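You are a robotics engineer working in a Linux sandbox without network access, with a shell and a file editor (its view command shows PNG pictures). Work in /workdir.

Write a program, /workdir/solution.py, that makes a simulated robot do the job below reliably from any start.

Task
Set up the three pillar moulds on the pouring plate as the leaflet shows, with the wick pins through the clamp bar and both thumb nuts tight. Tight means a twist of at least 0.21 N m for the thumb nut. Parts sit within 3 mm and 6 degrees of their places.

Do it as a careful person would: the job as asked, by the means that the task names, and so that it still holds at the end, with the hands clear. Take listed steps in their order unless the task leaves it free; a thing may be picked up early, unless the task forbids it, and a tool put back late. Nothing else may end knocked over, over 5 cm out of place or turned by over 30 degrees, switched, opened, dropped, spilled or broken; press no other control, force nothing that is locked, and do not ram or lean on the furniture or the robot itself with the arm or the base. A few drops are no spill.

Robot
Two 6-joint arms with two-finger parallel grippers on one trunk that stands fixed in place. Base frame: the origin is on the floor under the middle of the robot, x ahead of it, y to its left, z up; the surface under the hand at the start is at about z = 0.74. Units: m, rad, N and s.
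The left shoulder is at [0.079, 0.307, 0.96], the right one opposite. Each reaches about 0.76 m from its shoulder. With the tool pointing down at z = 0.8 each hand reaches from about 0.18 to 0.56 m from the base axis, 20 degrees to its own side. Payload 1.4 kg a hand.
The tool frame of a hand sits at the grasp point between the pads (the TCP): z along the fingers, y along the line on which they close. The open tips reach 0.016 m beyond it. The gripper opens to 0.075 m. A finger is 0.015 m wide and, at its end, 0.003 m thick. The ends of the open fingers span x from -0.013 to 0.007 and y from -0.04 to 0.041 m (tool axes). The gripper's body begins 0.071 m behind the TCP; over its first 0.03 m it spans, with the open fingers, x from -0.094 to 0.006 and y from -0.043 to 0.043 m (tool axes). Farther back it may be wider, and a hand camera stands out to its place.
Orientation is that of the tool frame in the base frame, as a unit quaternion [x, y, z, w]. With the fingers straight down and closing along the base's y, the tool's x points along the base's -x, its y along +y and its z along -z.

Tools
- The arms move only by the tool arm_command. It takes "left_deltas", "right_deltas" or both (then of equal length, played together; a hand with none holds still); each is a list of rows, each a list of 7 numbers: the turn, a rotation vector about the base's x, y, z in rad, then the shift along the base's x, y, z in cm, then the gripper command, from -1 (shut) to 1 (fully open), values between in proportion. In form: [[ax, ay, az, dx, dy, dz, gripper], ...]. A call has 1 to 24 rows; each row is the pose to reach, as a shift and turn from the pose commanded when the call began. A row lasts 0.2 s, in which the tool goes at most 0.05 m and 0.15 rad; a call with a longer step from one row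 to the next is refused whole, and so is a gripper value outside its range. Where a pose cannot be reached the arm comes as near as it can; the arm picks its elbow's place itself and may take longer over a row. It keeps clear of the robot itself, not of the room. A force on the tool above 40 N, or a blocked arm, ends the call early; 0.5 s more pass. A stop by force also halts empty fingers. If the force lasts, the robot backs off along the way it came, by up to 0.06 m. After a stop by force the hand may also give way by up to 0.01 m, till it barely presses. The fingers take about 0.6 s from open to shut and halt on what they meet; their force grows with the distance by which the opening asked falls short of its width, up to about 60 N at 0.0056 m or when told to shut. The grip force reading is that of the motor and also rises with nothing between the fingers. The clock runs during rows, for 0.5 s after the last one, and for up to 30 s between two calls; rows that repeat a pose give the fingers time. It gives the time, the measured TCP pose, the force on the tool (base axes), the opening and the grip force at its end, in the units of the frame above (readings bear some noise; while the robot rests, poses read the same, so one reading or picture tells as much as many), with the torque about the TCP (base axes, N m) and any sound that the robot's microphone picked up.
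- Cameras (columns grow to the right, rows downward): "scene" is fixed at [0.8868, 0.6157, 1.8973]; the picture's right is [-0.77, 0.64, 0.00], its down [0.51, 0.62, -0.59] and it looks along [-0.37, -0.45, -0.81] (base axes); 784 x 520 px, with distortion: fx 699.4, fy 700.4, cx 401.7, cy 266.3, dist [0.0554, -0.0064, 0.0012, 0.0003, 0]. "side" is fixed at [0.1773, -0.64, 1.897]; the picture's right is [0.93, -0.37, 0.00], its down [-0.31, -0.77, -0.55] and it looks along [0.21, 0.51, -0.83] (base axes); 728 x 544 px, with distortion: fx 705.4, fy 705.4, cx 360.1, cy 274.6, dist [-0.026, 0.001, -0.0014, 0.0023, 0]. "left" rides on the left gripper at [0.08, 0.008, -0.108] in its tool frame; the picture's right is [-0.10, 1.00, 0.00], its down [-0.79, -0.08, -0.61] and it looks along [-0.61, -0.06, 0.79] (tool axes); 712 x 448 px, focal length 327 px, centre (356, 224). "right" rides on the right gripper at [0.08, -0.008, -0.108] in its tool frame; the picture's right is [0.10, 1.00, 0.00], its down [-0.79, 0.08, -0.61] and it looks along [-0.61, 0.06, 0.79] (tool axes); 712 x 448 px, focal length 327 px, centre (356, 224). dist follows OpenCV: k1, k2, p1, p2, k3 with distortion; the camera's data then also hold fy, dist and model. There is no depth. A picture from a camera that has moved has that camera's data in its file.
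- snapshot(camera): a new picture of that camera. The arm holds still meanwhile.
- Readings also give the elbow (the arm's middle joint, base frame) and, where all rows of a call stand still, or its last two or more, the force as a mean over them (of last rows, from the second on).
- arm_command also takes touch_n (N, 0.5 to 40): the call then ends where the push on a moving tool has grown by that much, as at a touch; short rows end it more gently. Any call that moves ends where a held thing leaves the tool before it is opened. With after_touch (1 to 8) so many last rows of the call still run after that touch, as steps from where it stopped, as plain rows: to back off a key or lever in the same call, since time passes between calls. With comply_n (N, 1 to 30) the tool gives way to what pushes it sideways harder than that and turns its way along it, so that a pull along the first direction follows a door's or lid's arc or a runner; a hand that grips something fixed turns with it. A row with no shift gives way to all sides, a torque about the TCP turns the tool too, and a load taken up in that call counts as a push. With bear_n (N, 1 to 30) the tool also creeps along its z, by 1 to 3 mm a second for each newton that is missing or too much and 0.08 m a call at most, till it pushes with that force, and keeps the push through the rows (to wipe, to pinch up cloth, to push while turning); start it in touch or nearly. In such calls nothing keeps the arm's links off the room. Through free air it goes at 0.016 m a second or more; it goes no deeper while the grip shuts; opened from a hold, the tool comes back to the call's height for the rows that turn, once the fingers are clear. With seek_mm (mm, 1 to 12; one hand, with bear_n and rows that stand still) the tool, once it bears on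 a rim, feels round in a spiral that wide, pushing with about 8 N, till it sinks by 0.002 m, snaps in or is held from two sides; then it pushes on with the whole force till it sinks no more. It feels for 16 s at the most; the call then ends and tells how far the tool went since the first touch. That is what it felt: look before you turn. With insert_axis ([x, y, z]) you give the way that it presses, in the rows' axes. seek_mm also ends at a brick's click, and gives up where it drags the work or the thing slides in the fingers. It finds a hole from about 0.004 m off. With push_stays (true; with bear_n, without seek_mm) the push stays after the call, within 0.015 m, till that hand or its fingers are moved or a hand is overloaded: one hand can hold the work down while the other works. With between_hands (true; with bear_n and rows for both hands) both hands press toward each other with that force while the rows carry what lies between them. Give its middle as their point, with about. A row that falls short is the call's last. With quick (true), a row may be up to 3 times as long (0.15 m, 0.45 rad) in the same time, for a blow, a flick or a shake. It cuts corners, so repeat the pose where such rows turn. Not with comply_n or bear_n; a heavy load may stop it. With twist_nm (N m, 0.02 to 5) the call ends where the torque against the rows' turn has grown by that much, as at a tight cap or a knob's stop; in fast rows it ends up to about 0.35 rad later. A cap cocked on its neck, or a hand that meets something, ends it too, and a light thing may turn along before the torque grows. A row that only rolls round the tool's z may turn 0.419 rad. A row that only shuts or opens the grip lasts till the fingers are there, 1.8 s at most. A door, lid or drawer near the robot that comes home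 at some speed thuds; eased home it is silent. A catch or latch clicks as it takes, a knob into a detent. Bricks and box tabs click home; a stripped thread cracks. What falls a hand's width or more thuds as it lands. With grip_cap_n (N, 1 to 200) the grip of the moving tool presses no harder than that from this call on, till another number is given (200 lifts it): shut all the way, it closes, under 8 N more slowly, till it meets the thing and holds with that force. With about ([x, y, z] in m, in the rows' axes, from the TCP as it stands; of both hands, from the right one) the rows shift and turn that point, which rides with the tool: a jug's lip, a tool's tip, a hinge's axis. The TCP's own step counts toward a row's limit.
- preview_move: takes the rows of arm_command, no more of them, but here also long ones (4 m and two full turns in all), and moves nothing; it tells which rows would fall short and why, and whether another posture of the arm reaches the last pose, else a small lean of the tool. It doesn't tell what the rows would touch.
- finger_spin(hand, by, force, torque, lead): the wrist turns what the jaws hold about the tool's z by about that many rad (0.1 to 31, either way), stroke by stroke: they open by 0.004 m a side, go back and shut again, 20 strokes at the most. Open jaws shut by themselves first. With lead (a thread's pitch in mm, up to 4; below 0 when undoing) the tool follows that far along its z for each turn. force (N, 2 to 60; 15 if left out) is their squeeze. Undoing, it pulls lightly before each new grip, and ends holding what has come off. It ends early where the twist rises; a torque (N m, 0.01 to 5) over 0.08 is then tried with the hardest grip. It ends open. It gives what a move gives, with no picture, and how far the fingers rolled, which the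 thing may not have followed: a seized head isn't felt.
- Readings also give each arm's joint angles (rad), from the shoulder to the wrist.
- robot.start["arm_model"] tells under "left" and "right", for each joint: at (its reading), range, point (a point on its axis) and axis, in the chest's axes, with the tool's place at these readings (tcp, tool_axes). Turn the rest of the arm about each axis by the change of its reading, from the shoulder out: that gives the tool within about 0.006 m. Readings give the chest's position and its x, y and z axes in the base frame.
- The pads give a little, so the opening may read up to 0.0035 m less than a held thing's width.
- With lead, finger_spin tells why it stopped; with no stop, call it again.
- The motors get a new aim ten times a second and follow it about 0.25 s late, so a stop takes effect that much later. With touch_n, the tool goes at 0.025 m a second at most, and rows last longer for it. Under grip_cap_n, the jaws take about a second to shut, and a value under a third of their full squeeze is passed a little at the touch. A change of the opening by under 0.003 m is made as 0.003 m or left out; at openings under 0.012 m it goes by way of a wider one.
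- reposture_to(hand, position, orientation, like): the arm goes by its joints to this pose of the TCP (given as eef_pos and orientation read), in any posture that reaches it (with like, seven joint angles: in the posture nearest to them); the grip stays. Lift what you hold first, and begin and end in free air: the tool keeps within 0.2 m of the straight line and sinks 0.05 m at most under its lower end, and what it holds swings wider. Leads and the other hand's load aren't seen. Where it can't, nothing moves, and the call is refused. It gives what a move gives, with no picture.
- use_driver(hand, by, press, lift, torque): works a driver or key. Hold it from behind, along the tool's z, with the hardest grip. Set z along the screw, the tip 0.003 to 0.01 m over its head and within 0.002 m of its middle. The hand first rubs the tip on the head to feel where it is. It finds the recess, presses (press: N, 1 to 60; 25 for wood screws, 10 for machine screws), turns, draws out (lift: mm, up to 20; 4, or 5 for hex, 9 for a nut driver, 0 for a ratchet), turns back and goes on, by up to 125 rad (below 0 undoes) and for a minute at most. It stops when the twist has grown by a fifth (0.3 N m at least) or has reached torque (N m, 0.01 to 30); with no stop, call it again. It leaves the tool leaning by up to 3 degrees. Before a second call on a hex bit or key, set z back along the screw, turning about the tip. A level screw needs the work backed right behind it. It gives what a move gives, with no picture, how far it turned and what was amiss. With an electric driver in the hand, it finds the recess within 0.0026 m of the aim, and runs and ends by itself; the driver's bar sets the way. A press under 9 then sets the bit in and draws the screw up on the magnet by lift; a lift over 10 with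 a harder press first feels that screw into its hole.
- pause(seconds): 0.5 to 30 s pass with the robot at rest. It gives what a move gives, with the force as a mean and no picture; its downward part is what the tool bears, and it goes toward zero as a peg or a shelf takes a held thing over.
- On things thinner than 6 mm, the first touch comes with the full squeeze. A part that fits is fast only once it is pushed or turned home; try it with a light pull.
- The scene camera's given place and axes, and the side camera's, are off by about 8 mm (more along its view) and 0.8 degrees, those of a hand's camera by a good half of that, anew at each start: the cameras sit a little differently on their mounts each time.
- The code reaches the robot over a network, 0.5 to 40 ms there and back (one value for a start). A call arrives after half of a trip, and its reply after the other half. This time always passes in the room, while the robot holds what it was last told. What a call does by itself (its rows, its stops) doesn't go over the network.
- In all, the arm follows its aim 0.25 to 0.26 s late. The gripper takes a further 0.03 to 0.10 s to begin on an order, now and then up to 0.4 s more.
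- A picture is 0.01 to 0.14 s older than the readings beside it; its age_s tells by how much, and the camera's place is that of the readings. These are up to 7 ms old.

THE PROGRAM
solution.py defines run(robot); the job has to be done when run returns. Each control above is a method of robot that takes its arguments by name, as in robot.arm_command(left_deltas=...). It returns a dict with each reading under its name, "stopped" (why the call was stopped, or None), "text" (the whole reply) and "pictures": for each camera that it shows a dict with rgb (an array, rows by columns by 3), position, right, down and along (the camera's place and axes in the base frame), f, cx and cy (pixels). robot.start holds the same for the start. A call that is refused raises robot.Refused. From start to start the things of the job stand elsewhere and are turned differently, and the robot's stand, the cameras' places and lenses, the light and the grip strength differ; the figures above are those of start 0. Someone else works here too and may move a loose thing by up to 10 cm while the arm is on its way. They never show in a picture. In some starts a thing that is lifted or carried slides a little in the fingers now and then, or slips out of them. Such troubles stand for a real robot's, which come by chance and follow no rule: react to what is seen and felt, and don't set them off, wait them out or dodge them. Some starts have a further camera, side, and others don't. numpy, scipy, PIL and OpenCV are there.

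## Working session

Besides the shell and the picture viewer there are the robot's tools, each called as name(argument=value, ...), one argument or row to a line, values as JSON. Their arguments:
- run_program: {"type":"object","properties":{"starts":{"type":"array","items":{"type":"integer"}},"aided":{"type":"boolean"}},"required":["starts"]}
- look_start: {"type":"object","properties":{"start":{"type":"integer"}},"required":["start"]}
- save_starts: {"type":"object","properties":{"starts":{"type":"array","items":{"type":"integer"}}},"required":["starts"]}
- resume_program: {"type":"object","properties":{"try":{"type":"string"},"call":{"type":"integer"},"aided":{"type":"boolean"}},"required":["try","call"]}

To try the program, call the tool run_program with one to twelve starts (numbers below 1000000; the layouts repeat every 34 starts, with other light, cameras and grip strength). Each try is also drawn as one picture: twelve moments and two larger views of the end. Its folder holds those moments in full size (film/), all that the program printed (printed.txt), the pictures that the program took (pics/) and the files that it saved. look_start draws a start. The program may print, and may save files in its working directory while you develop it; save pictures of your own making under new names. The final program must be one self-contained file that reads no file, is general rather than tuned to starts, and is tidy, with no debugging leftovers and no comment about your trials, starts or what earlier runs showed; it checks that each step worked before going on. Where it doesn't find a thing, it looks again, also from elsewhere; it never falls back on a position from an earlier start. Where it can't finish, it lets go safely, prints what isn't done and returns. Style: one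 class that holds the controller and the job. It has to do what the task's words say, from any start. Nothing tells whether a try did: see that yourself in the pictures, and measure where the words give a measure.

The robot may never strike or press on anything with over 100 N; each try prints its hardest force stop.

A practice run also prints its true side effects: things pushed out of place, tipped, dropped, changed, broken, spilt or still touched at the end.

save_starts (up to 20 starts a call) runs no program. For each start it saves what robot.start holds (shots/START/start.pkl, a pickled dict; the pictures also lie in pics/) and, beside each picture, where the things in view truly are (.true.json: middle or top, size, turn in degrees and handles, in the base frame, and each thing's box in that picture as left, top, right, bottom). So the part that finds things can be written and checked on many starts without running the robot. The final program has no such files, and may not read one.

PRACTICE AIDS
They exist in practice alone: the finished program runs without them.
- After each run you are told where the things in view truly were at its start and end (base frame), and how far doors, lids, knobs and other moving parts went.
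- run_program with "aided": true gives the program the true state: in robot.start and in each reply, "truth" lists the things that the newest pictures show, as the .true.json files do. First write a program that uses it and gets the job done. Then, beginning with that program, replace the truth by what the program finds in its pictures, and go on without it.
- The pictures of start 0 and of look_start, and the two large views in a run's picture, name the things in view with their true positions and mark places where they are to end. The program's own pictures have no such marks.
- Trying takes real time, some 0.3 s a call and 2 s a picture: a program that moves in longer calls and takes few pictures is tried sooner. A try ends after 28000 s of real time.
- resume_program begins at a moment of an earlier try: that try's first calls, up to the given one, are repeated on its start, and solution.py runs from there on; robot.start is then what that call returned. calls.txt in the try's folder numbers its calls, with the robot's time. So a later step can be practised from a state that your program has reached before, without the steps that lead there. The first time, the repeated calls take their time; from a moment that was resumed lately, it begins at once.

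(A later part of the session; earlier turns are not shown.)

```bash
cd /workdir; cat src/d_motion.py src/e_plan.py
```

```text
    # ---- Moving ----

    def command(self, arm, aims, **options):
        """One call with commanded poses as its rows. Returns whether the arm got through them all."""
        steps = gap(arm.aim, aims)
        rows = np.c_[steps[:, 3:], steps[:, :3] / 10, np.full(len(steps), 2 * arm.grip / OPEN - 1)]
        self.reply = self.robot.arm_command(**{arm.hand + '_deltas': rows.tolist()}, **options)
        stop = self.reply['stopped'] or ''
        short = any('reach' in key for key in self.reply)
        arm.aim, arm.adrift = aims[-1], arm.adrift or short
        for each in self.arms.values():
            self.read(each)
            if stop:
                each.aim, each.adrift = each.reading, True
        for each in self.arms.values():
            if each.load is not None and (each.opening < .6 * each.held or each is arm and 'left the tool' in stop and not self.holds(arm)):
                thing, each.load = each.load, None
                self.forget(thing)
                self.shaken = True
                raise RuntimeError(f'the {thing.name} slipped out of the fingers')
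        require(not stop or 'torque grew' in stop, f'the {arm.hand} arm was stopped')
        return not stop and not short

    def holds(self, arm):
        self.study(self.view(arm, self.picture(arm)))
        return seen(arm.load)

    def play(self, arm, aims, **options):
        """Plays commanded poses, in as many rows and calls as they take."""
        rows, last = [], arm.aim
        for aim in aims:
            step = gap(last, aim)
            count = 1 + int(max(np.linalg.norm(step[:3]) / 48, np.linalg.norm(step[3:]) / .145) / (3 if 'quick' in options else 1))
            rows += [moved(last, step * (i + 1) / count) for i in range(count)]
            last = aim
        return all(self.command(arm, chunk, **options) for chunk in np.array_split(np.array(rows), (len(rows) + 23) // 24))

    def drive(self, arm, path, free=True, wrench=np.zeros(6), **options):
        """Leads the joints along a path, with each command ahead of its joint by the joint's friction.

        free: nothing is touched on the way, so that what is missing at the end tells of the arm's lag.
        wrench: the force and torque (N, N mm) that the tool is to exert at the end.
        """
        commands, sense, last = [], np.zeros(6), arm.q
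        extra = wrench @ self.forward(arm, path[-1])[1] / 1000 / STIFFNESS
        for i, q in enumerate(path):
            sense = np.where(np.abs(q - last) > 7e-4, np.sign(q - last), sense)
            commands.append(q + arm.sag + sense * arm.friction + extra * min(1, (i + 1) / min(len(path), 4)))
            last = q
        aims = self.forward(arm, np.clip(commands + commands[-1:] * (len(path) > 2), *arm.limits))[0]
        done = self.play(arm, aims, **options)
        if done and free:
            arm.sag = np.clip(arm.sag + .35 * (last - arm.q), -.06, .06)
            arm.friction = np.clip(arm.friction + .06 * sense * (last - arm.q), FRICTION / 3, FRICTION * 2)
        return done

    def glide(self, arm, T, pace=15, **options):
        """Moves the tool straight to the true pose T, by so many mm a row."""
        now = self.where(arm.tool)
        step = gap(now, T)
        count = 1 + int(max(np.linalg.norm(step[:3]) / pace, np.linalg.norm(step[3:]) / .08))
        path, leeway = self.joints_for(arm, np.array([moved(now, step * (i + 1) / count) for i in range(count)]), arm.q)
        return leeway[-1].min() > .01 and self.drive(arm, path, **options)

    def settle(self, arm, T, points, across, up=2.):
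        """Brings the tool to T, so that the given points of the tool frame are off by less than across and up."""
        for attempt in range(14):
            off = put(self.where(arm.tool), points) - put(T, points)
            if max(np.linalg.norm(off[:, :2], axis=1).max() / across, np.abs(off[:, 2]).max() / up) < 1 + attempt / 8:
                return True
            if not self.glide(arm, T):
                break
        return False

    def press(self, arm, T, point, force, rock=0.):
        """Leans on a point of the tool frame straight down with a force, and rocks it round the vertical, as the tool is held at T."""
        pivot, push = pose(put(T, point[None])[0]), np.array([0, 0, -force])
        yaws = rock * np.array([0, 0, 0, 0] + ([1, 1, 1, 0, -1, -1, -1, 0] * 2 if rock else []))
        path = self.joints_for(arm, np.array([pivot @ pose(yaw=yaw) @ inv(pivot) @ T for yaw in yaws]), arm.q)[0]
        return self.drive(arm, path, free=False, wrench=np.r_[push, np.cross(T[:3, :3] @ point, push)])

    def jaws(self, arm, opening, **options):
        arm.grip = min(opening, OPEN)
        self.play(arm, [arm.aim] * 2, **options)

    def surroundings(self, skip):
        """All that a hand has to keep clear of, as convex bodies and as points."""
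        things = [(t.shape, self.where(t)) for t in self.things if t is not skip]
        bodies = [carried(W, body) for shape, W in things for body, _ in shape.bodies] + [np.array([[0, 0, 1, BOARD]]), TRUNK]
        if self.site is not None:
            bodies.append(carried(self.site, LEAFLET))
        return Record(bodies=bodies, cloud=np.vstack([put(W, shape.cloud) for shape, W in things] + [np.zeros((1, 3))]))

    @staticmethod
    def room(poses, opening, load, around):
        """How far a hand and its load stay from the surroundings at each tool pose."""
        hand = gripper(round(opening))
        bodies, cloud = [faces + [0, 0, 0, 3 * (i > 3)] for i, faces in enumerate(hand.faces)], hand.cloud
        if load is not None:
            bodies += [carried(load.T, body) for body, _ in load.shape.bodies]
            cloud = np.vstack([cloud, put(load.T, load.shape.cloud)])
        middle, reach = (cloud.max(0) + cloud.min(0)) / 2, np.ptp(cloud, axis=0) / 2 + 35
        near = (points[(np.abs(points - middle) < reach).all(1)] for points in (put(inv(T), around.cloud) for T in poses))
        return np.minimum(apart(bodies, near), apart(around.bodies, (put(T, cloud) for T in poses)))

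    def lane(self, arm, goal, around):
        """The curve of joint angles that keeps a held part low and over bare board, where a fall does it the least harm."""
        load = arm.load
        first, last = self.true_pose(arm, np.array([arm.q, goal])) @ load.T
        ends = np.array([first[:3, 3], last[:3, 3]])

        def carrying(points):
            far = np.linalg.norm(points[:, None] - ends, axis=2)
            share = far[:, :1] / far.sum(1, keepdims=True)
            return twist(np.c_[points, share * gap(first, last)[3:]]) @ pose(turn=first[:3, :3]) @ inv(load.T), share

        grid = put(self.site, np.mgrid[-360:361:20, -180:61:20, 28:189:20].reshape(3, -1).T)
        points = np.vstack([ends, grid[np.linalg.norm(grid[:, None, :2] - ends[:, :2], axis=2).sum(1) < np.linalg.norm(ends[0] - ends[1]) + 160]])
        poses, share = carrying(points)
        able = self.joints_for(arm, poses, arm.q + share * (goal - arm.q))[1].min(1) > .03
        room = np.zeros(len(points))
        room[able] = self.room(poses[able], arm.opening, load, around)
        harm = sum(~self.vacant(points, load.shape.width / 2 + margin) for margin in (0, 12, 30))
        harm += np.abs(put(inv(self.site), points)[:, 1] + 70) > 80
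        cost = (1 + ((points[:, 2] - BOARD) / 50) ** 2) * (1 + harm) + 2e4 * np.exp(-np.maximum(room, 0) / 2.5)
        tree = KDTree(points)
        onward, nodes = dijkstra(tree.sparse_distance_matrix(tree, 36).multiply(cost), indices=1, return_predecessors=True)[1], [0]
        while onward[nodes[-1]] >= 0:
            nodes.append(onward[nodes[-1]])
        points = np.vstack([points[nodes], ends[1]])
        steps = np.linalg.norm(np.diff(points, axis=0), axis=1)
        poses, share = carrying(gaussian_filter1d(resample(points, steps, np.arange(-30, steps.sum() + 35, 5) / steps.sum()), 2, 0)[::2])
        return self.joints_for(arm, poses, arm.q + share * (goal - arm.q))[0]

    def curves(self, arm, goal, around):
        """Curves of joint angles to the goal, each with the room it needs and its pace: the lane for a load, then ever higher arches."""
        if arm.load is not None:
            yield self.lane(arm, goal, around), 11, 18
        up = [np.r_[q[0], -.1, 1.4, 1.3, q[4:]] - q for q in (arm.q, goal)]
        s = np.linspace(0, 1, 41)[:, None]
        for first, second in sorted(np.ndindex(6, 6), key=lambda pair: sum(pair) + max(pair)):
            knots = arm.q, arm.q + .28 * first * up[0], goal + .28 * second * up[1], goal
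            yield sum(w * s ** i * (1 - s) ** (3 - i) * knot for i, (w, knot) in enumerate(zip((1, 3, 3, 1), knots))), 20, 26

    def route(self, arm, goal):
        """The joint angles, row by row, of the first curve that leads clear of all things to the goal."""
        around, best = self.surroundings(arm.load), (-np.inf, None)
        around.bodies += [carried(self.where(self.other(arm).tool), faces + [0, 0, 0, 20]) for faces in gripper(OPEN).faces]
        for curve, margin, pace in self.curves(arm, goal, around):
            poses = self.true_pose(arm, curve)
            steps = np.linalg.norm(gap(poses[:-1], poses[1:]) * [1, 1, 1, 300, 300, 300], axis=1)
            length = np.r_[0, np.cumsum(steps)]
            room = self.room(poses, max(arm.grip, arm.opening), arm.load, around)
            need = np.minimum(margin, np.minimum(room[0] + .15 * length, room[-1] + .15 * (length[-1] - length)) - 2)
            spare = (room - need).min() if room.min() > min(3, room[0] - .5, room[-1] - .5) else -np.inf
            if spare > best[0]:
                t = np.linspace(0, 1, 4 + int(length[-1] / pace))[1:]
                best = spare, resample(curve, steps, t * t * (3 - 2 * t))
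            if spare > 0:
                break
        return best[1]

    def anchor(self, arm):
        """Commands an arm to where it is, since a stop or a row that fell short leaves its commanded pose unknown."""
        aim = arm.reading
        self.reply = self.robot.reposture_to(hand=arm.hand, position=(aim[:3, 3] / 1000).tolist(), like=self.reply[arm.hand + '_joint angles'],
                                             orientation=Rotation.from_matrix(aim[:3, :3]).as_quat().tolist())
        self.read(arm)
        arm.aim, arm.adrift, arm.sag = aim, False, np.zeros(6)

    def travel(self, arm, goal):
        """Takes an arm through free air to joint angles."""
        if arm.adrift:
            self.anchor(arm)
        path = self.route(arm, goal)
        return path is not None and self.drive(arm, path)

    def reach(self, arm, T):
        """Takes the tool through free air to the true pose T, with the other arm out of the way."""
        self.park(self.other(arm))
        goal, leeway = self.joints_for(arm, T)
        return leeway.min() > .01 and self.travel(arm, goal)

    def park(self, arm):
        goal = np.array([-.7, -.1, 1.7, 1.35, 1.57, 0])
        return np.abs(arm.q - goal).max() < .1 or self.travel(arm, goal)

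    # ---- Planning ----

    def strain(self, arm, poses):
        """How awkward tool poses are for an arm; infinite where it can't take them."""
        q, leeway = self.joints_for(arm, poses)
        cost = np.exp(-leeway / .15).sum(-1) + .08 * q[..., 5] ** 2 + .4 * (q[..., 4] - np.pi / 2) ** 2
        hand = put(self.forward(arm, q)[0], gripper(OPEN).cloud)
        clear = (hand @ TRUNK[:, :3].T - TRUNK[:, 3]).max(-1).min(-1)
        return np.where((leeway.min(-1) > (.06 if arm.load is None else .03)) & (clear > 6), cost + np.exp(-np.abs(clear) / 10), np.inf)

    def stance(self, arm, thing, W, link, rise, opening):
        """The best way for a hand to stand at a part's pose W: its cost, and the turn of the part that goes with it.

        link: the tool's pose in the part's frame. The hand also has to get rise above that, and to back away.
        """
        turns = alike(thing.shape)
        at = W @ turns @ link
        poses = np.array([at, shifted(at, [0, 0, rise]), at @ pose([0, 0, -BACK / 2]), at @ pose([0, 0, -BACK])])
        costs, best = self.strain(arm, poses.reshape(-1, 4, 4)).reshape(4, -1).max(0), (np.inf, None)
        around = self.surroundings(thing)
        for k in np.argsort(costs):
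            if costs[k] >= best[0]:
                break
            room = self.room(poses[:, k], opening, None, around).min()
            if room > .3:
                best = min(best, (costs[k] + .1 * max(0, 8 - room), turns[k]), key=lambda b: b[0])
        return best

    def grips(self, thing, source, tilts=TILTS):
        """The ways in which a hand can take a part at a pose, the best first."""
        shape, grips = thing.shape, []
        for tilt, hold, arm in product(tilts, shape.holds, self.arms.values()):
            link = hold @ grip(shape, tilt)
            cost, turn = self.stance(arm, thing, source, link, 20, min(shape.width + 18, OPEN))
            if turn is not None:
                grips.append(Record(cost=cost + 2 * abs(tilt) + abs(hold[0, 3]) / 50, arm=arm, link=link, turn=turn))
        return sorted(grips, key=lambda each: each.cost)

    def plan(self, thing, grips, goal, rise):
        """The best of the grips with which a part can also be set down at a pose."""
        best = Record(cost=np.inf)
        for each in grips:
            if each.cost < best.cost:
                cost = each.cost + self.stance(each.arm, thing, goal, each.link, rise, thing.shape.width + 6)[0]
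                best = Record(**{**vars(each), 'cost': cost}) if cost < best.cost else best
        return best

    def spots(self, thing, near):
        """Poses on the board where a part would have room, the nearest to a point first."""
        places = put(self.site, np.mgrid[-330:331:30, -180:61:30, :1].reshape(3, -1).T) * [1, 1, 0] + [0, 0, BOARD]
        for place in places[np.argsort(np.linalg.norm(places - near, axis=1))]:
            W = pose(place, yaw=heading(self.site))
            cloud = put(W, thing.shape.cloud)
            if self.vacant(cloud, 30, thing).all() and np.abs(put(inv(self.site), cloud)[:, 0]).max() < 360:
                yield W

    def swing(self, point):
        """The hand, its grip and the clockwise run of headings with which a nut at a point is best turned."""
        best = Record(value=-np.inf)
        for arm in self.arms.values():
            yaws = np.arctan2(*(point - arm.points[0])[1::-1]) - np.arange(-20, 21) * STEP
            for tilt in TILTS:
                link = grip(self.kit['thumb nut'], tilt)
                poses = np.array([pose(point, yaw=yaw) @ link for yaw in yaws])
                costs = np.maximum(self.strain(arm, poses), self.strain(arm, poses @ pose([0, 0, -30])))
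                for count in (4, 8, 12, 16, 20):
                    worst = np.lib.stride_tricks.sliding_window_view(costs, count + 1).max(1)
                    value = 1.5 * np.log(count) - worst.min() - 2 * tilt
                    if value > best.value:
                        best = Record(value=value, arm=arm, link=link, yaws=yaws[worst.argmin():][:count + 1])
        return best
```

```bash
cd /workdir; cat src/f_job.py
```

```text
    # ---- Handling ----

    def sight(self, arm, thing):
        """Takes a picture that has to show a thing."""
        self.look(arm)
        if not seen(thing) and not thing.placed:
            self.forget(thing)
        require(seen(thing), f'the {thing.name} is not where it was')

    def approach(self, thing, plan):
        """Brings an open hand to its hold on a part, with two looks on the way."""
        arm, shape = plan.arm, thing.shape

        def target(back):
            return self.where(thing) @ plan.turn @ plan.link @ pose([0, 0, -back])

        require(plan.cost < np.inf, f'the {thing.name} is out of reach')
        arm.grip = min(shape.width + 30, OPEN)
        require(self.reach(arm, target(BACK)), f'the way to the {thing.name} is blocked')
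        self.sight(arm, thing)
        require(not self.lost, 'something has been moved')
        arm.grip = min(shape.width + (8 if shape.soft else 18), OPEN)
        self.glide(arm, target(16))
        self.sight(arm, thing)
        require(self.settle(arm, target(0), PAD[None], .7), f'the hand does not get round the {thing.name}')

    def grasp(self, thing, plan):
        arm, shape = plan.arm, thing.shape
        self.approach(thing, plan)
        self.jaws(arm, 0, grip_cap_n=10 if shape.soft else 200 if shape.radius > 100 else 40)
        if not (.6 * shape.width if shape.soft else max(shape.width - 4.5, .5)) < arm.opening < shape.width + 2.5:
            self.jaws(arm, shape.width + 18)
            self.back_off(arm)
            self.forget(thing)
            raise RuntimeError(f'the grip on the {thing.name} failed')
        ideal = inv(plan.link)
        off = gap(ideal, inv(self.where(arm.tool)) @ self.where(thing) @ plan.turn) * [1, 0, 1, 0, 1, 0]
        self.reset(thing, moved(ideal, off), arm.tool, 0)
        self.P[thing.block, thing.block] = self.slack(thing) / 2
        arm.load, arm.held = thing, arm.opening

    def lift(self, arm):
        """Raises the held part clear of the board or of all that stands on the plate, and lets go where it is stuck."""
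        thing, rise = arm.load, 20
        W, T = self.where(thing), self.where(arm.tool)
        if not self.vacant(W[None, :3, 3], 0)[0]:
            way = SEATS[thing.name.split()[-1]]
            rise = np.clip(BOARD + way.height + way.over - W[2, 3], 5, 120)
        for height in sorted({min(rise, 20), rise}):
            goal = shifted(T, [0, 0, height])
            if self.glide(arm, goal, pace=8, free=False) and gap(self.where(arm.tool), goal)[2] > 13:
                self.release(arm, inv(self.where(self.plate)) @ self.where(thing), self.plate, spread(2, 3, 2, 2))
                raise RuntimeError(f'the {thing.name} is stuck')

    def release(self, arm, T, parent, covariance):
        """Lets go of the held part, which then lies at T in the parent's frame, backs away and looks at it."""
        self.drive(arm, [arm.q], free=False)
        thing, arm.load = arm.load, None
        thing.shape = self.kit[thing.name]
        self.reset(thing, T, parent, covariance)
        self.jaws(arm, thing.shape.width + 6)
        self.back_off(arm)
        self.sight(arm, thing)

    def back_off(self, arm):
        return any(self.glide(arm, self.where(arm.tool) @ pose([0, 0, -back]), pace=12) for back in (BACK, 50, 30, 15))

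    def put_down(self, arm, W):
        """Sets the held part on the board at the pose W."""
        thing = arm.load
        turn = self.stance(arm, thing, W, inv(thing.T), 20, thing.shape.width + 6)[1]
        require(turn is not None and self.reach(arm, shifted(W @ turn @ inv(thing.T), [0, 0, 20])),
                f'the {thing.name} cannot be put down')
        self.look(arm)
        T = W @ turn @ inv(thing.T)
        self.glide(arm, T, pace=4, free=False)
        self.press(arm, T, thing.T[:3, 3], 4)
        self.release(arm, upright(self.where(thing)), None, self.resting(2, 2))

    def shift(self, thing, spots, fit=lambda W: True):
        """Stands a part at the first of the poses on the board that a hand can take it to and that is fit for what follows."""
        grips = self.grips(thing, self.where(thing), np.arange(-60, 71, 10) * DEG)
        for W in spots if grips else ():
            plan = self.plan(thing, grips, W, 20)
            if plan.cost < np.inf and fit(W):
                self.grasp(thing, plan)
                self.lift(plan.arm)
                return self.put_down(plan.arm, W)
        raise RuntimeError(f'the {thing.name} is out of reach')

    def lay_aside(self, arm):
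        thing = arm.load
        self.put_down(arm, next((W for W in self.spots(thing, self.where(thing)[:3, 3])
                                 if self.stance(arm, thing, W, inv(thing.T), 20, thing.shape.width + 6)[1] is not None), self.site))

    def fetch(self, name, seat, over):
        """Picks up a part with a hand that also gets to its seat, by way of another place on the board if need be."""
        goal = self.where(self.plate) @ seat

        def plan_for(thing, W):
            return self.plan(thing, self.grips(thing, W), goal, over)

        for thing in self.loose(name):
            plan = plan_for(thing, self.where(thing))
            if plan.cost < np.inf:
                break
        else:
            self.shift(thing, self.spots(thing, goal[:3, 3]), lambda W: plan_for(thing, W).cost < np.inf)
            plan = plan_for(thing, self.where(thing))
        self.grasp(thing, plan)
        self.lift(plan.arm)
        return plan.arm

    def short_of(self, thing, seat):
        """The shift and turn by which a part is off its seat on the plate."""
        return gap(self.where(self.plate) @ seat, self.where(thing))

    def insert(self, arm, seat, way):
        """Sets the held part into its seat, a pose in the plate's frame, and lets go of it."""
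        thing = arm.load
        turn = self.stance(arm, thing, self.where(self.plate) @ seat, inv(thing.T), way.over, thing.shape.width + 6)[1]
        if turn is None:
            self.lay_aside(arm)
            raise RuntimeError(f'the {thing.name} has to be taken anew')
        seat = seat @ turn

        def target(height):
            """The tool's pose with the part at a height over its seat; after each miss a little to another side."""
            side = min(thing.tries, 1) * np.array([np.cos(2.4 * thing.tries), np.sin(2.4 * thing.tries)])
            return self.where(self.plate) @ seat @ pose([*side, height]) @ inv(thing.T)

        def sight_rack():
            aligned = self.look(arm).aligned
            rack = [t for t in self.things if (t.placed or t is self.plate) and t.score is not None]
            self.plate.astray = not aligned or bool(rack) and not any(map(seen, rack))
            require(not self.plate.astray, 'the plate is not where it was')

        def goes_home():
            for catch in way.catches:
                if way.feel:
                    self.press(arm, target(catch), thing.T[:3, 3], 1.5, way.feel * DEG)
                self.glide(arm, target(max(catch - 11, -1)), pace=3, free=False)
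                self.P[self.plate.block, self.plate.block] += spread(.3, 0, 0, .1)
                if catch > 12 and self.short_of(thing, seat)[2] > catch - 5.5:
                    return False
            if catch > 12:
                self.glide(arm, target(-1), pace=3, free=False)
            if way.force:
                self.press(arm, target(-1), thing.T[:3, 3], way.force, way.rock * (2.5 if thing.shape.sides else 8) * DEG)
            self.look(arm)
            return self.short_of(thing, seat)[2] < way.short

        entry = way.catches[0]
        require(self.reach(arm, shifted(target(way.over), self.site[:3, 1] * way.aside)), 'the way to the plate is blocked')
        sight_rack()
        if way.over > entry + 30:
            self.glide(arm, target(entry + 14))
            sight_rack()
        for _ in range(4):
            self.glide(arm, target(entry + 5), pace=5)
            sight_rack()
            self.settle(arm, target(entry + 2.5), put(thing.T, thing.shape.feet), .6)
            if goes_home():
                break
            thing.tries += 1
            self.lift(arm)
        else:
            raise RuntimeError(f'the {thing.name} does not go home')
        above = pose([0, 0, max(self.short_of(thing, seat)[2] - 1.5, 0)])
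        self.release(arm, seat @ above, self.plate, spread(.7, 1.2, 1.5, 1.5))
        off = self.short_of(thing, seat)
        require(np.linalg.norm(off[:2]) < 2.5 and off[2] < way.short and np.linalg.norm(off[3:5]) < way.lean * DEG,
                f'the {thing.name} does not sit in its place')
        return thing

    # ---- The nuts ----

    def twist_felt(self, arm, nut):
        """The torque with which the hand at rest turns a nut clockwise."""
        lever = (self.where(arm.tool) - self.where(nut))[:3, 3] / 1000
        return self.reply[arm.hand + '_wrist_torque'][2] + np.cross(lever, self.reply[arm.hand + '_ft_force'])[2]

    def around(self, nut, swing, yaws):
        """The tool's poses on a nut at some headings."""
        return np.array([pose(self.where(nut)[:3, 3] - [0, 0, .5], yaw=yaw) @ swing.link for yaw in yaws])

    def stroke(self, nut, swing, torque):
        """Turns the gripped nut through one swing, once it is snug in small steps. Returns whether it took the torque."""
        arm, yaw, step = swing.arm, swing.yaws[0], FINE
        for _ in range(60):
            turn = min(step if nut.snug else np.pi, yaw - swing.yaws[-1])
            if turn < DEG:
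                break
            yaws = np.linspace(yaw, yaw - turn, 2 + int(turn / STEP - .01))[1:]
            through = self.drive(arm, self.joints_for(arm, self.around(nut, swing, yaws), arm.q)[0], free=False,
                                 **({'twist_nm': SNUG} if turn > FINE else {}))
            require(arm.opening > nut.shape.width - 4, 'the thumb nut slipped out of the grip')
            felt, low = self.twist_felt(arm, nut), nut.T[2, 3] < CLAMPED + 2
            yaw = yaws[-1] if through else yaw + gap(self.around(nut, swing, [yaw])[0], self.where(arm.tool))[5]
            nut.snug |= low and (felt > SNUG or not through)
            if low and felt > torque:
                return True
            step = FINE if felt > .12 or not through else min(2 * step, 4 * STEP)
        return False

    def screw(self, nut, torque, height=-np.inf):
        """Turns a nut down, stroke by stroke, till it takes the torque or is at the height."""
        swing = self.swing(self.where(nut)[:3, 3])
        require(swing.value > -np.inf, 'a thumb nut is out of reach')
        arm = swing.arm
        arm.grip = nut.shape.width + 12
        require(self.reach(arm, self.around(nut, swing, swing.yaws)[0] @ pose([0, 0, -30])), 'the way to a thumb nut is blocked')
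        for _ in range(45):
            self.P[nut.block, nut.block] += spread(0, .6, 0, 0)
            self.sight(arm, nut)
            if nut.T[2, 3] < height:
                break
            require(self.settle(arm, self.around(nut, swing, swing.yaws)[0], PAD[None], 1.2), 'the hand does not get round a thumb nut')
            self.jaws(arm, 0, grip_cap_n=200 if nut.snug else 40)
            try:
                done = self.stroke(nut, swing, torque)
            finally:
                self.jaws(arm, nut.shape.width + 11)
            if done:
                break
            self.drive(arm, self.joints_for(arm, self.around(nut, swing, swing.yaws[-3::-2]), arm.q)[0], quick=True)
        else:
            raise RuntimeError('a thumb nut does not come tight')
        self.back_off(arm)
        self.sight(arm, nut)

    # ---- The job ----

    def survey(self):
        for arm in self.arms.values():
            arm.mounted = arm.mounted or self.see_fingers(self.view(arm, self.robot.start['pictures'][arm.hand]))
        self.plate = self.plate or self.find_plate()
        self.site = self.where(self.plate)
        self.find(put(self.site, LANE)[0], fallen=False)

    def pull(self, arm, link, W):
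        """Pulls the hooked plate to the pose W, harder each time, with a force square to the fingers so that they stay down."""
        toward = -W[:3, 1]
        goal = shifted(W @ link, 8 * toward)
        try:
            for force in np.arange(6, 20, 1.5):
                self.glide(arm, goal, pace=4, free=False, wrench=np.r_[force * goal[:3, 0], 0, 0, 0])
                if gap(self.where(arm.tool), goal)[:3] @ toward < 5:
                    break
        finally:
            self.reset(self.plate, shifted(W, gap(goal, self.where(arm.tool))[:3] * [1, 1, 0]), None, self.resting(10, 5))
            self.plate.astray = True
        self.drive(arm, [arm.q], free=False)

    def draw_plate(self):
        """Draws the plate nearer by its rear edge, where it stands too far off for setting the bar on."""
        bar, way = self.loose('clamp bar')[0], SEATS['bar']

        def cost(pull):
            W = self.where(self.plate) @ pose([0, 5 - pull, 0])
            return self.plan(bar, self.grips(bar, W @ pose([0, -115, 0])), W @ pose([0, 0, way.height]), way.over).cost + pull / 40

        if cost(0) < np.inf:
            return
        W = self.where(self.plate) @ pose([0, -min(range(12, 73, 4), key=cost), 0])
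        for thing in self.things:
            if thing is not self.plate and apart([carried(W, self.plate.shape.bodies[0][0])], [put(self.where(thing), thing.shape.cloud)]) < 15:
                self.shift(thing, [W @ pose([0, -115, 0])] if thing is bar else self.spots(thing, self.site[:3, 3] - 150 * self.site[:3, 1]))
        plan = self.plan(self.plate, self.grips(self.plate, self.where(self.plate)), W, 0)
        self.approach(self.plate, plan)
        self.pull(plan.arm, plan.link, W)
        self.withdraw()
        self.catch_up()
        require(cost(5) < np.inf, 'the plate stands too far off')

    def depth(self, thing):
        """How far back on the board a thing lies. Those in front are taken first, so that the others can be carried low."""
        return -np.inf if thing.parent is not None else (inv(self.site) @ self.where(thing))[1, 3]

    def loose(self, name):
        """The parts of a kind that are not yet in place; where there are none, it searches for them."""
        if name in self.missing() and all(t.placed for t in self.things if t.name == name):
            self.find(put(self.site, LANE)[0])
        things = sorted((t for t in self.things if t.name == name and not t.placed), key=self.depth)
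        require(things, f'no {name} is to be seen')
        return things

    def mount(self, name, x, what):
        """Puts a part in its place, at x along the plate."""
        way = SEATS[name.split()[-1]]
        under = [t for t in self.things if t.placed and t.shape.soft and abs(t.T[0, 3] - x) < 5]
        seat = under[0].T @ pose([0, 0, 12]) if way.height == 24 else pose([x, 0, way.height])
        for arm in self.arms.values():
            if arm.load is not None and arm.load.name != name:
                self.lay_aside(arm)
        arm = next((arm for arm in self.arms.values() if arm.load is not None), None) or self.fetch(name, seat, way.over)
        thing = self.insert(arm, seat, way)
        height = thing.T[2, 3] if name == 'thumb nut' else seat[2, 3]
        self.reset(thing, pose([*seat[:2, 3], height], yaw=heading(thing.T)), self.plate, spread(.2, .05, .05, .5))
        thing.placed = what

    def tighten(self, x, *limits):
        self.screw(min((t for t in self.things if t.name == 'thumb nut'), key=lambda t: abs(t.T[0, 3] - x)), *limits)

    def steps(self):
        """The steps that are left, in the leaflet's order: what each achieves, and the step."""
        def first(name):
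            return min((self.depth(t) for t in self.things if t.name == name), default=0)

        mounts = [(part.format(form), POCKETS[form][2], f'{part.format(form)} at the {form} pocket')
                  for part in ('{} seal', 'wick pin', '{} tube') for form in sorted(POCKETS, key=lambda form: first(part.format(form)))]
        mounts.append(('clamp bar', 0, 'clamp bar on'))
        mounts += [(part, x, f'{part} on the {side} stud') for part in ('collar', 'thumb nut') for side, x in zip(HANDS, STUDS)]
        left, right = STUDS
        steps = [('parts found', self.survey), ('plate within reach', self.draw_plate),
                 *((what, partial(self.mount, name, x, what)) for name, x, what in mounts),
                 ('left nut run down', partial(self.tighten, left, SNUG, CLAMPED + 1.1)),
                 ('right nut run down', partial(self.tighten, right, SNUG)),
                 ('left nut tight', partial(self.tighten, left, TIGHT)),
                 ('right nut tight', partial(self.tighten, right, TIGHT)),
                 ('left nut checked', partial(self.tighten, left, TIGHT))]
        return [(what, step) for what, step in steps if what not in self.done]

    def advance(self):
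        what, step = self.steps()[0]
        step()
        self.done.add(what)

    def withdraw(self):
        """Takes the hands straight away from whatever they are near."""
        for arm in self.arms.values():
            if self.room([self.where(arm.tool)], arm.opening, arm.load, self.surroundings(arm.load))[0] < 15:
                self.back_off(arm) if arm.load is None else self.lift(arm)

    def check_pins(self):
        """Looks whether a falling part has knocked out one of the wick pins that stand bare, and has it set again."""
        for pin in [t for t in self.things if t.name == 'wick pin' and t.placed]:
            if not any(t.placed and t.shape.flips and abs(t.T[0, 3] - pin.T[0, 3]) < 5 for t in self.things):
                point = self.where(pin)[:3, 3]
                if not any(self.peer(point, turns) and (pin.score or 0) > SURE for turns in ((-.3, 0, .3), (-1, -.6), (.6, 1))):
                    self.done.discard(pin.placed)
                    self.forget(pin)

    def catch_up(self):
        """Finds again what has left its place."""
        if self.plate is not None and self.plate.astray:
            self.find_plate_again()
        while self.lost or self.shaken:
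            if self.lost:
                near, self.lost = self.lost[-1], []
                self.find(near)
            else:
                self.check_pins()
                self.shaken = False

    def attempt(self, step):
        """Does a step, and after a mishap does it again from a fresh look. Returns the last mishap if it stays undone."""
        trouble = None
        for _ in range(6):
            try:
                if trouble:
                    self.withdraw()
                self.catch_up()
                return step()
            except (RuntimeError, self.robot.Refused) as error:
                trouble = error
        return trouble

    def let_go(self):
        self.withdraw()
        for arm in self.arms.values():
            if arm.load is not None:
                self.lay_aside(arm)
            require(self.park(arm), 'an arm cannot get clear')

    def run(self):
        trouble = None
        while self.steps() and not trouble:
            trouble = self.attempt(self.advance)
        if trouble:
            print(f'Stopped, as {trouble}. Not done:', '; '.join(what for what, _ in self.steps()))
        trouble = self.attempt(self.let_go)
        if trouble:
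            print(f'The hands are not clear, as {trouble}.')


def run(robot):
    MouldRack(robot).run()
```

```bash
cd /workdir; cat src/z_dev.py; cat dev/x2.py; cat dev/x14.py; cat dev/x15.py; cat dev/lk.py; cat dev/two.py
```

```text
import time, pickle, os, traceback
np.set_printoptions(precision=2, suppress=True, linewidth=220)
NM = lambda n: n.replace(' mould', '').replace('pouring ', '').replace('nylon ', '')
Base = MouldRack
say = print


def print(*a, **k):
    if os.getcwd() == '/workdir':
        return say(*a, **k)
    with open('log.txt', 'a') as f:
        say(*a, file=f)


class Dev(Base):
    calls = 0

    def __init__(self, robot):
        super().__init__(robot)
        self.note(robot.start)

    def note(self, r):
        self.now = r.get('truth') or []

    def command(self, arm, aims, **k):
        self.calls += 1
        try:
            return super().command(arm, aims, **k)
        finally:
            ex = {a: b for a, b in self.reply.items() if 'reach' in a or 'sound' in a}
            if self.reply['stopped'] or ex:
                print('   !', self.calls, self.reply['time_s'], self.reply['stopped'], ex, self.where(arm.tool)[:3, 3].round(), round(arm.opening, 1))

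    def anchor(self, arm):
        self.calls += 1
        print('  ANCHOR', self.calls)
        super().anchor(arm)

    def picture(self, arm):
        r = self.robot.snapshot(camera=arm.hand)
        self.calls += 1
        self.note(r)
        if os.path.exists('/workdir/dev/dump'):
            self.dump(f'lk_{self.calls}.pkl', hand=arm.hand, shot=r['pictures'][arm.hand], truth=self.now)
        return r['pictures'][arm.hand]

    def study(self, view):
        t0, arm = time.process_time(), view.arm
        C0 = self.where(arm.camera)
        L0 = arm.load and arm.load.T
        things = list(self.things)
        aligned = super().study(view)
        d = gap(C0, self.where(arm.camera))
        slid = '' if arm.load is None else f' slid {gap(L0, arm.load.T)[:3].round(1)} {(gap(L0, arm.load.T)[3:] / DEG).round(1)}'
        print(f"  look {self.calls} {arm.hand} t={self.reply['time_s']}{'' if aligned else ' UNALIGNED'}", d[:3].round(1), (d[3:] / DEG).round(1),
              ' '.join(f"{t.name[0]}{t.name.split()[-1][:2]}{t.score:.2f}" for t in things if t.score is not None), round(time.process_time() - t0, 1), slid)
        return aligned

    def adopt(self, view, finds):
        print('  finds', [(f.name, round(float(f.fit.score), 2), (self.where(view.arm.camera) @ f.seen)[:2, 3].round().tolist()) for f in sorted(finds, key=lambda f: -f.fit.score)], round(time.process_time()))
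        super().adopt(view, finds)

    def forget(self, thing):
        print('  FORGET', thing.name, self.where(thing)[:3, 3].round(), thing.score)
        super().forget(thing)

    def compare(self, things=None):
        for t in things or self.things:
            W = self.where(t)
            c = put(W, t.shape.middle)[0]
            cands = [x for x in self.now if NM(x['name']) == t.name]
            if cands:
                x = min(cands, key=lambda x: np.linalg.norm(1000 * np.array(x['centre']) - c))
                pl = [p for p in self.now if NM(p['name']) == 'plate']
                rel = pl and put(inv(pose([*(1000 * np.array(pl[0]['centre'][:2])), BOARD], yaw=heading(self.where(self.plate)))), 1000 * np.array([x['centre']]))[0].round(1)
                print('   cmp', t.name, c.round(1), (c - 1000 * np.array(x['centre'])).round(1), round(heading(W) / DEG, 1), x.get('yaw'), 'tilt', x.get('tilt'), 'rel', rel)

    def dump(self, name, **more):
        nodes = [t for t in self.nodes if hasattr(t, 'shape')]
        shapes = [t.shape for t in nodes]
        for t in nodes:
            t.shape = None if t.shape is self.kit[t.name] else t.shape
        d = {k: v for k, v in self.__dict__.items() if k not in ('robot', 'kit')}
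        d['reply'] = {k: v for k, v in self.reply.items() if k != 'pictures'}
        pickle.dump({**d, **more}, open(name, 'wb'))
        for t, shape in zip(nodes, shapes):
            t.shape = shape

    def save(self, stage):
        self.stage = stage
        self.dump(f'ck_{self.calls}.pkl')
        print(f'CHECKPOINT stage {stage} call {self.calls} t={self.reply["time_s"]} cpu={time.process_time():.0f} clock={time.strftime("%H:%M:%S")}')

    @classmethod
    def load(cls, name, robot=None):
        m = cls.__new__(cls)
        m.__dict__.update(pickle.load(open(name, 'rb')))
        m.robot, m.kit = robot, kit()
        if 'picture' in m.__dict__:
            m.shot = m.__dict__.pop('picture')
        for t in m.nodes:
            if hasattr(t, 'shape'):
                t.tries = getattr(t, 'tries', 0)
                t.shape = t.shape or m.kit[t.name]
                t.shape.flips, t.shape.leans = m.kit[t.name].flips, m.kit[t.name].leans
        if not hasattr(m, 'done'):
            m.done, m.shaken = {'parts found', 'plate within reach'}, False
            for t in m.things:
                if t.placed:
                    x = t.T[0, 3]
                    t.placed = 'clamp bar on' if t.name == 'clamp bar' else f"{t.name} on the {HANDS[int(x > 0)]} stud" if abs(x) > 100 else f"{t.name} at the {list(POCKETS)[round(x / 78) + 1]} pocket"
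                    m.done.add(t.placed)
        return m

    @classmethod
    def start(cls, robot):
        if robot.start.get('time_s', 0) == 0 and 'arm_model' in robot.start:
            m = cls(robot)
            m.stage = 0
            return m
        return cls.load(open('/workdir/dev/resume.txt').read().strip(), robot)

    def settle(self, arm, T, points, *a):
        n = self.calls
        ok = super().settle(arm, T, points, *a)
        if not ok or self.calls - n > 3:
            print('  settle', ok, self.calls - n, (put(self.where(arm.tool), points) - put(T, points)).round(1).tolist(), 'sag', (1000 * arm.sag).round(), 'fr', (1000 * arm.friction).round())
        return ok

    def jaws(self, arm, opening, **k):
        super().jaws(arm, opening, **k)
        if k:
            print('  jaws', round(arm.opening, 1), self.reply[arm.hand + '_finger_force'])

    def approach(self, thing, plan):
        if plan.cost < np.inf:
            print(' grasp', thing.name, round(plan.cost, 1), plan.arm.hand, round(np.arctan2(plan.link[0, 2], -plan.link[2, 2]) / DEG))
        super().approach(thing, plan)

    def draw_plate(self):
        self.chatty = True
        try:
            super().draw_plate()
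        finally:
            self.chatty = False
            self.compare()

    def glide(self, arm, T, **k):
        done = super().glide(arm, T, **k)
        if getattr(self, 'chatty', 0) and 'wrench' in k:
            print('   pull', k['wrench'][:3].round(), gap(self.where(arm.tool), T)[:3].round(1), (gap(self.where(arm.tool), T)[3:] / DEG).round(1), self.reply[arm.hand + '_ft_force'])
        return done

    def short_of(self, thing, seat):
        off = super().short_of(thing, seat)
        print('    off', off[:3].round(1), (off[3:] / DEG).round(1), [self.reply[h + '_ft_force'] for h in HANDS if self.arms[h].load is thing])
        return off

    def release(self, arm, *a):
        thing = arm.load
        try:
            super().release(arm, *a)
        finally:
            self.compare([thing])

    def twist_felt(self, arm, nut):
        tq = super().twist_felt(arm, nut)
        print(f'    twist {tq:.2f} yaw {heading(self.where(arm.tool)) / DEG:.0f} h {nut.T[2, 3] - CLAMPED:.1f}', self.reply[arm.hand + '_ft_force'], round(arm.opening, 1),
              [(x['centre'][2], x.get('yaw')) for x in self.now if x['name'][-3:] == 'nut'])
        return tq

    def swing(self, point):
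        s = super().swing(point)
        print(' swing', s.arm.hand, round(s.value, 1), (s.yaws[[0, -1]] / DEG).round(), round(np.arccos(-s.link[2, 2]) / DEG))
        return s

    def attempt(self, step):
        def logged():
            try:
                return step()
            except Exception as e:
                print(' TROUBLE', self.calls, self.reply['time_s'], repr(e))
                say('TROUBLE', self.calls, str(e)[:60])
                open('truth.txt', 'a').write(f"{self.calls} {[(NM(x['name']), x['centre'], x.get('tilt')) for x in self.now]}\n")
                self.dump(f'tr_{self.calls}.pkl')
                raise
        return super().attempt(logged)

    def advance(self):
        print('STEP', len(self.done), self.steps()[0][0])
        self.stage = len(self.done)
        super().advance()

    def confirm(self, finds):
        print('  fallen', [(f.name, round(float(f.fit.score), 2), put(inv(self.site) @ f.W, self.kit[f.name].middle)[0].round().tolist(), round(np.arccos(f.W[2, 2]) / DEG)) for f in sorted(finds, key=lambda f: -f.fit.score)[:4]], round(time.process_time()))
        n = len(self.things)
        super().confirm(finds)
        if finds:
            print('  confirmed' if len(self.things) > n else '  refuted')
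            self.compare(self.things[-1:])

    def go(self, last=99):
        while self.steps() and len(self.done) <= last:
            trouble = self.attempt(self.advance)
            if trouble:
                print('FAILED', self.steps()[0][0], trouble)
                say('FAILED', self.steps()[0][0], trouble)
                break
            self.save(len(self.done))
        print('let go', self.attempt(self.let_go), self.reply['time_s'])


def run(robot):
    Dev.start(robot).go()


class Abort(Exception):
    pass


class Drop(Dev):
    """Drops chosen parts on the way to their seats."""
    quota, stop_at_bad, low = {}, True, .3

    def insert(self, arm, seat, way):
        kind = arm.load.name.split()[-1]
        self.armed = self.left.get(kind, 0) > 0 and self.each.get((self.stage, kind), 0) < self.per_step
        return super().insert(arm, seat, way)

    def travel(self, arm, goal):
        if not (arm.load is not None and getattr(self, 'armed', 0)):
            return super().travel(arm, goal)
        self.armed, thing = False, arm.load
        kind = thing.name.split()[-1]
        self.left[kind] -= 1
        self.each[self.stage, kind] = self.each.get((self.stage, kind), 0) + 1
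        if arm.adrift:
            self.anchor(arm)
        path = self.route(arm, goal)
        f = self.rng.uniform(self.low, 1)
        k = max(1, int(f * len(path)))
        at = put(inv(self.where(self.plate)), (self.true_pose(arm, path[k - 1]) @ thing.T)[None, :3, 3])[0]
        if k > 5:
            self.drive(arm, path[:k - 4])
            path, k = path[k - 4:], 4
        robot, wide = self.robot, 2 * min(OPEN, arm.held + 9) / OPEN - 1

        class Opener:
            Refused = robot.Refused
            def arm_command(_, **a):
                for row in a[arm.hand + '_deltas'][k:]:
                    row[6] = wide
                return robot.arm_command(**a)
        self.robot = Opener()
        try:
            self.drive(arm, np.vstack([path[:k + 2], path[:k + 2][-1:]]))
        finally:
            self.robot = robot
        self.calls += 1
        self.note(robot.snapshot(camera='scene'))
        known = [put(self.where(t), t.shape.middle)[0] for t in self.things if t is not thing and t.name == thing.name]
        c = [x for x in self.now if NM(x['name']) == thing.name and all(np.linalg.norm(1000 * np.array(x['centre']) - p) > 22 for p in known)]
        pl = [p for p in self.now if NM(p['name']) == 'plate']
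        P = pose([*(1000 * np.array(pl[0]['centre'][:2])), BOARD], yaw=heading(self.where(self.plate))) if pl else self.where(self.plate)
        rel = put(inv(P), 1000 * np.array([c[0]['centre']]))[0] if c else None
        bad = not c or c[0].get('tilt', 0) > 3 or abs(rel[2] - thing.shape.middle[2]) > 2
        line = f"DROP {self.calls} {thing.name} f={f:.2f} at {at.round()} -> {rel.round() if c else None} tilt {c and c[0].get('tilt')} {'BAD' if bad else ''}"
        print(line)
        say(line)
        try:
            self.jaws(arm, 0)
        finally:
            if bad and self.stop_at_bad:
                self.lost = []
                self.withdraw()
                point = put(self.where(self.plate), (rel if c else at)[None] * [1, 1, 0])[0]
                for turns in ((0,), (-1,), (1,)):
                    self.peer(point, turns)
                raise Abort


def drops(robot, quota, per_step=2, last=99, stop_at_bad=True, low=.3):
    m = Drop.start(robot)
    m.left, m.each, m.per_step, m.stop_at_bad, m.low = dict(quota), {}, per_step, stop_at_bad, low
    m.rng = np.random.default_rng(int(abs(m.reply['left_eef_pos'][0]) * 1e5))
    try:
        m.go(last)
    except Abort:
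        pass


def layout_of(robot):
    import json
    return int(np.linalg.norm(np.array(json.load(open('/workdir/dev/eef.json'))) - robot.start['left_eef_pos'], axis=1).argmin())


class Abort(Exception):
    pass


class Drop(Dev):
    """Drops chosen parts on the way to their seats."""
    quota, stop_at_bad, low = {}, True, .3

    def insert(self, arm, seat, way):
        kind = arm.load.name.split()[-1]
        self.armed = self.left.get(kind, 0) > 0 and self.each.get((self.stage, kind), 0) < self.per_step
        return super().insert(arm, seat, way)

    def travel(self, arm, goal):
        if not (arm.load is not None and getattr(self, 'armed', 0)):
            return super().travel(arm, goal)
        self.armed, thing = False, arm.load
        kind = thing.name.split()[-1]
        self.left[kind] -= 1
        self.each[self.stage, kind] = self.each.get((self.stage, kind), 0) + 1
        if arm.adrift:
            self.anchor(arm)
        path = self.route(arm, goal)
        f = self.rng.uniform(self.low, 1)
        k = max(1, int(f * len(path)))
        at = put(inv(self.where(self.plate)), (self.true_pose(arm, path[k - 1]) @ thing.T)[None, :3, 3])[0]
        if k > 5:
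            self.drive(arm, path[:k - 4])
            path, k = path[k - 4:], 4
        robot, wide = self.robot, 2 * min(OPEN, arm.held + 9) / OPEN - 1

        class Opener:
            Refused = robot.Refused
            def arm_command(_, **a):
                for row in a[arm.hand + '_deltas'][k:]:
                    row[6] = wide
                return robot.arm_command(**a)
        self.robot = Opener()
        try:
            self.drive(arm, np.vstack([path[:k + 2], path[:k + 2][-1:]]))
        finally:
            self.robot = robot
        self.calls += 1
        self.note(robot.snapshot(camera='scene'))
        known = [put(self.where(t), t.shape.middle)[0] for t in self.things if t is not thing and t.name == thing.name]
        c = [x for x in self.now if NM(x['name']) == thing.name and all(np.linalg.norm(1000 * np.array(x['centre']) - p) > 22 for p in known)]
        pl = [p for p in self.now if NM(p['name']) == 'plate']
        P = pose([*(1000 * np.array(pl[0]['centre'][:2])), BOARD], yaw=heading(self.where(self.plate))) if pl else self.where(self.plate)
        rel = put(inv(P), 1000 * np.array([c[0]['centre']]))[0] if c else None
        bad = not c or c[0].get('tilt', 0) > 3 or abs(rel[2] - thing.shape.middle[2]) > 2
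        line = f"DROP {self.calls} {thing.name} f={f:.2f} at {at.round()} -> {rel.round() if c else None} tilt {c and c[0].get('tilt')} {'BAD' if bad else ''}"
        print(line)
        say(line)
        try:
            self.jaws(arm, 0)
        finally:
            if bad and self.stop_at_bad:
                self.lost = []
                self.withdraw()
                point = put(self.where(self.plate), (rel if c else at)[None] * [1, 1, 0])[0]
                for turns in ((0,), (-1,), (1,)):
                    self.peer(point, turns)
                raise Abort


def drops(robot, quota, per_step=2, last=99, stop_at_bad=True, low=.3):
    m = Drop.start(robot)
    m.left, m.each, m.per_step, m.stop_at_bad, m.low = dict(quota), {}, per_step, stop_at_bad, low
    m.rng = np.random.default_rng(int(abs(m.reply['left_eef_pos'][0]) * 1e5))
    try:
        m.go(last)
    except Abort:
        pass


def layout_of(robot):
    import json
    return int(np.linalg.norm(np.array(json.load(open('/workdir/dev/eef.json'))) - robot.start['left_eef_pos'], axis=1).argmin())


def run(robot):
    k = layout_of(robot)
    quota, last = [({'seal': 3, 'pin': 6}, 7), ({'pin': 6}, 7), ({'tube': 6}, 10), ({'tube': 6}, 10), ({'collar': 4, 'nut': 4}, 15), ({'bar': 2, 'collar': 4, 'nut': 4}, 15)][k % 6]
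    say(k, quota)
    drops(robot, quota, 2, last)
import sys,glob
exec(''.join(open(f).read() for f in sorted(glob.glob('/workdir/src/[a-z]_*.py'))))
def draw(m,view,things=None,scale=2):
    im=cv2.resize(np.clip(view.image,0,255).astype('uint8'),None,fx=scale,fy=scale,interpolation=cv2.INTER_CUBIC)
    for t in things or m.things:
        T=m.expect(view,t)[0]; e=m.outline(view,t.shape,m.blockers(view,t),T)
        for u,v in m.pixels(view,put(T,e.points)): cv2.circle(im,(int((u+.5)*scale),int((v+.5)*scale)),1,(255,0,0) if t.score is None or t.score<GOOD else (0,255,0),-1)
    return im
def replay(f):
    m=Dev.load(f); a=m.arms[m.hand]; v=m.view(a,m.shot); return m,a,v
if __name__=='__main__':
    out=[]
    for f in sys.argv[1:]:
        m,a,v=replay(f); m.study(v); print([(t.name,round(t.score,2)) for t in m.things if t.score is not None])
        out.append(draw(m,v)[::-1,::-1])
    cv2.imwrite('/workdir/v/m.png',np.vstack(out)[...,::-1])
import sys; sys.path.insert(0,'/workdir/dev')
from lk import *
out=[]
for f in sys.argv[1:]:
    m,a,v=replay(f); m.study(v); say([(t.name,round(t.score,2)) for t in m.things if t.score is not None])
    raw=np.clip(v.image,0,255).astype('uint8')[::-1,::-1]
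    out.append(np.hstack([raw,draw(m,v,None,1)[::-1,::-1]]))
cv2.imwrite('/workdir/v/m.png',np.vstack(out)[...,::-1])
```

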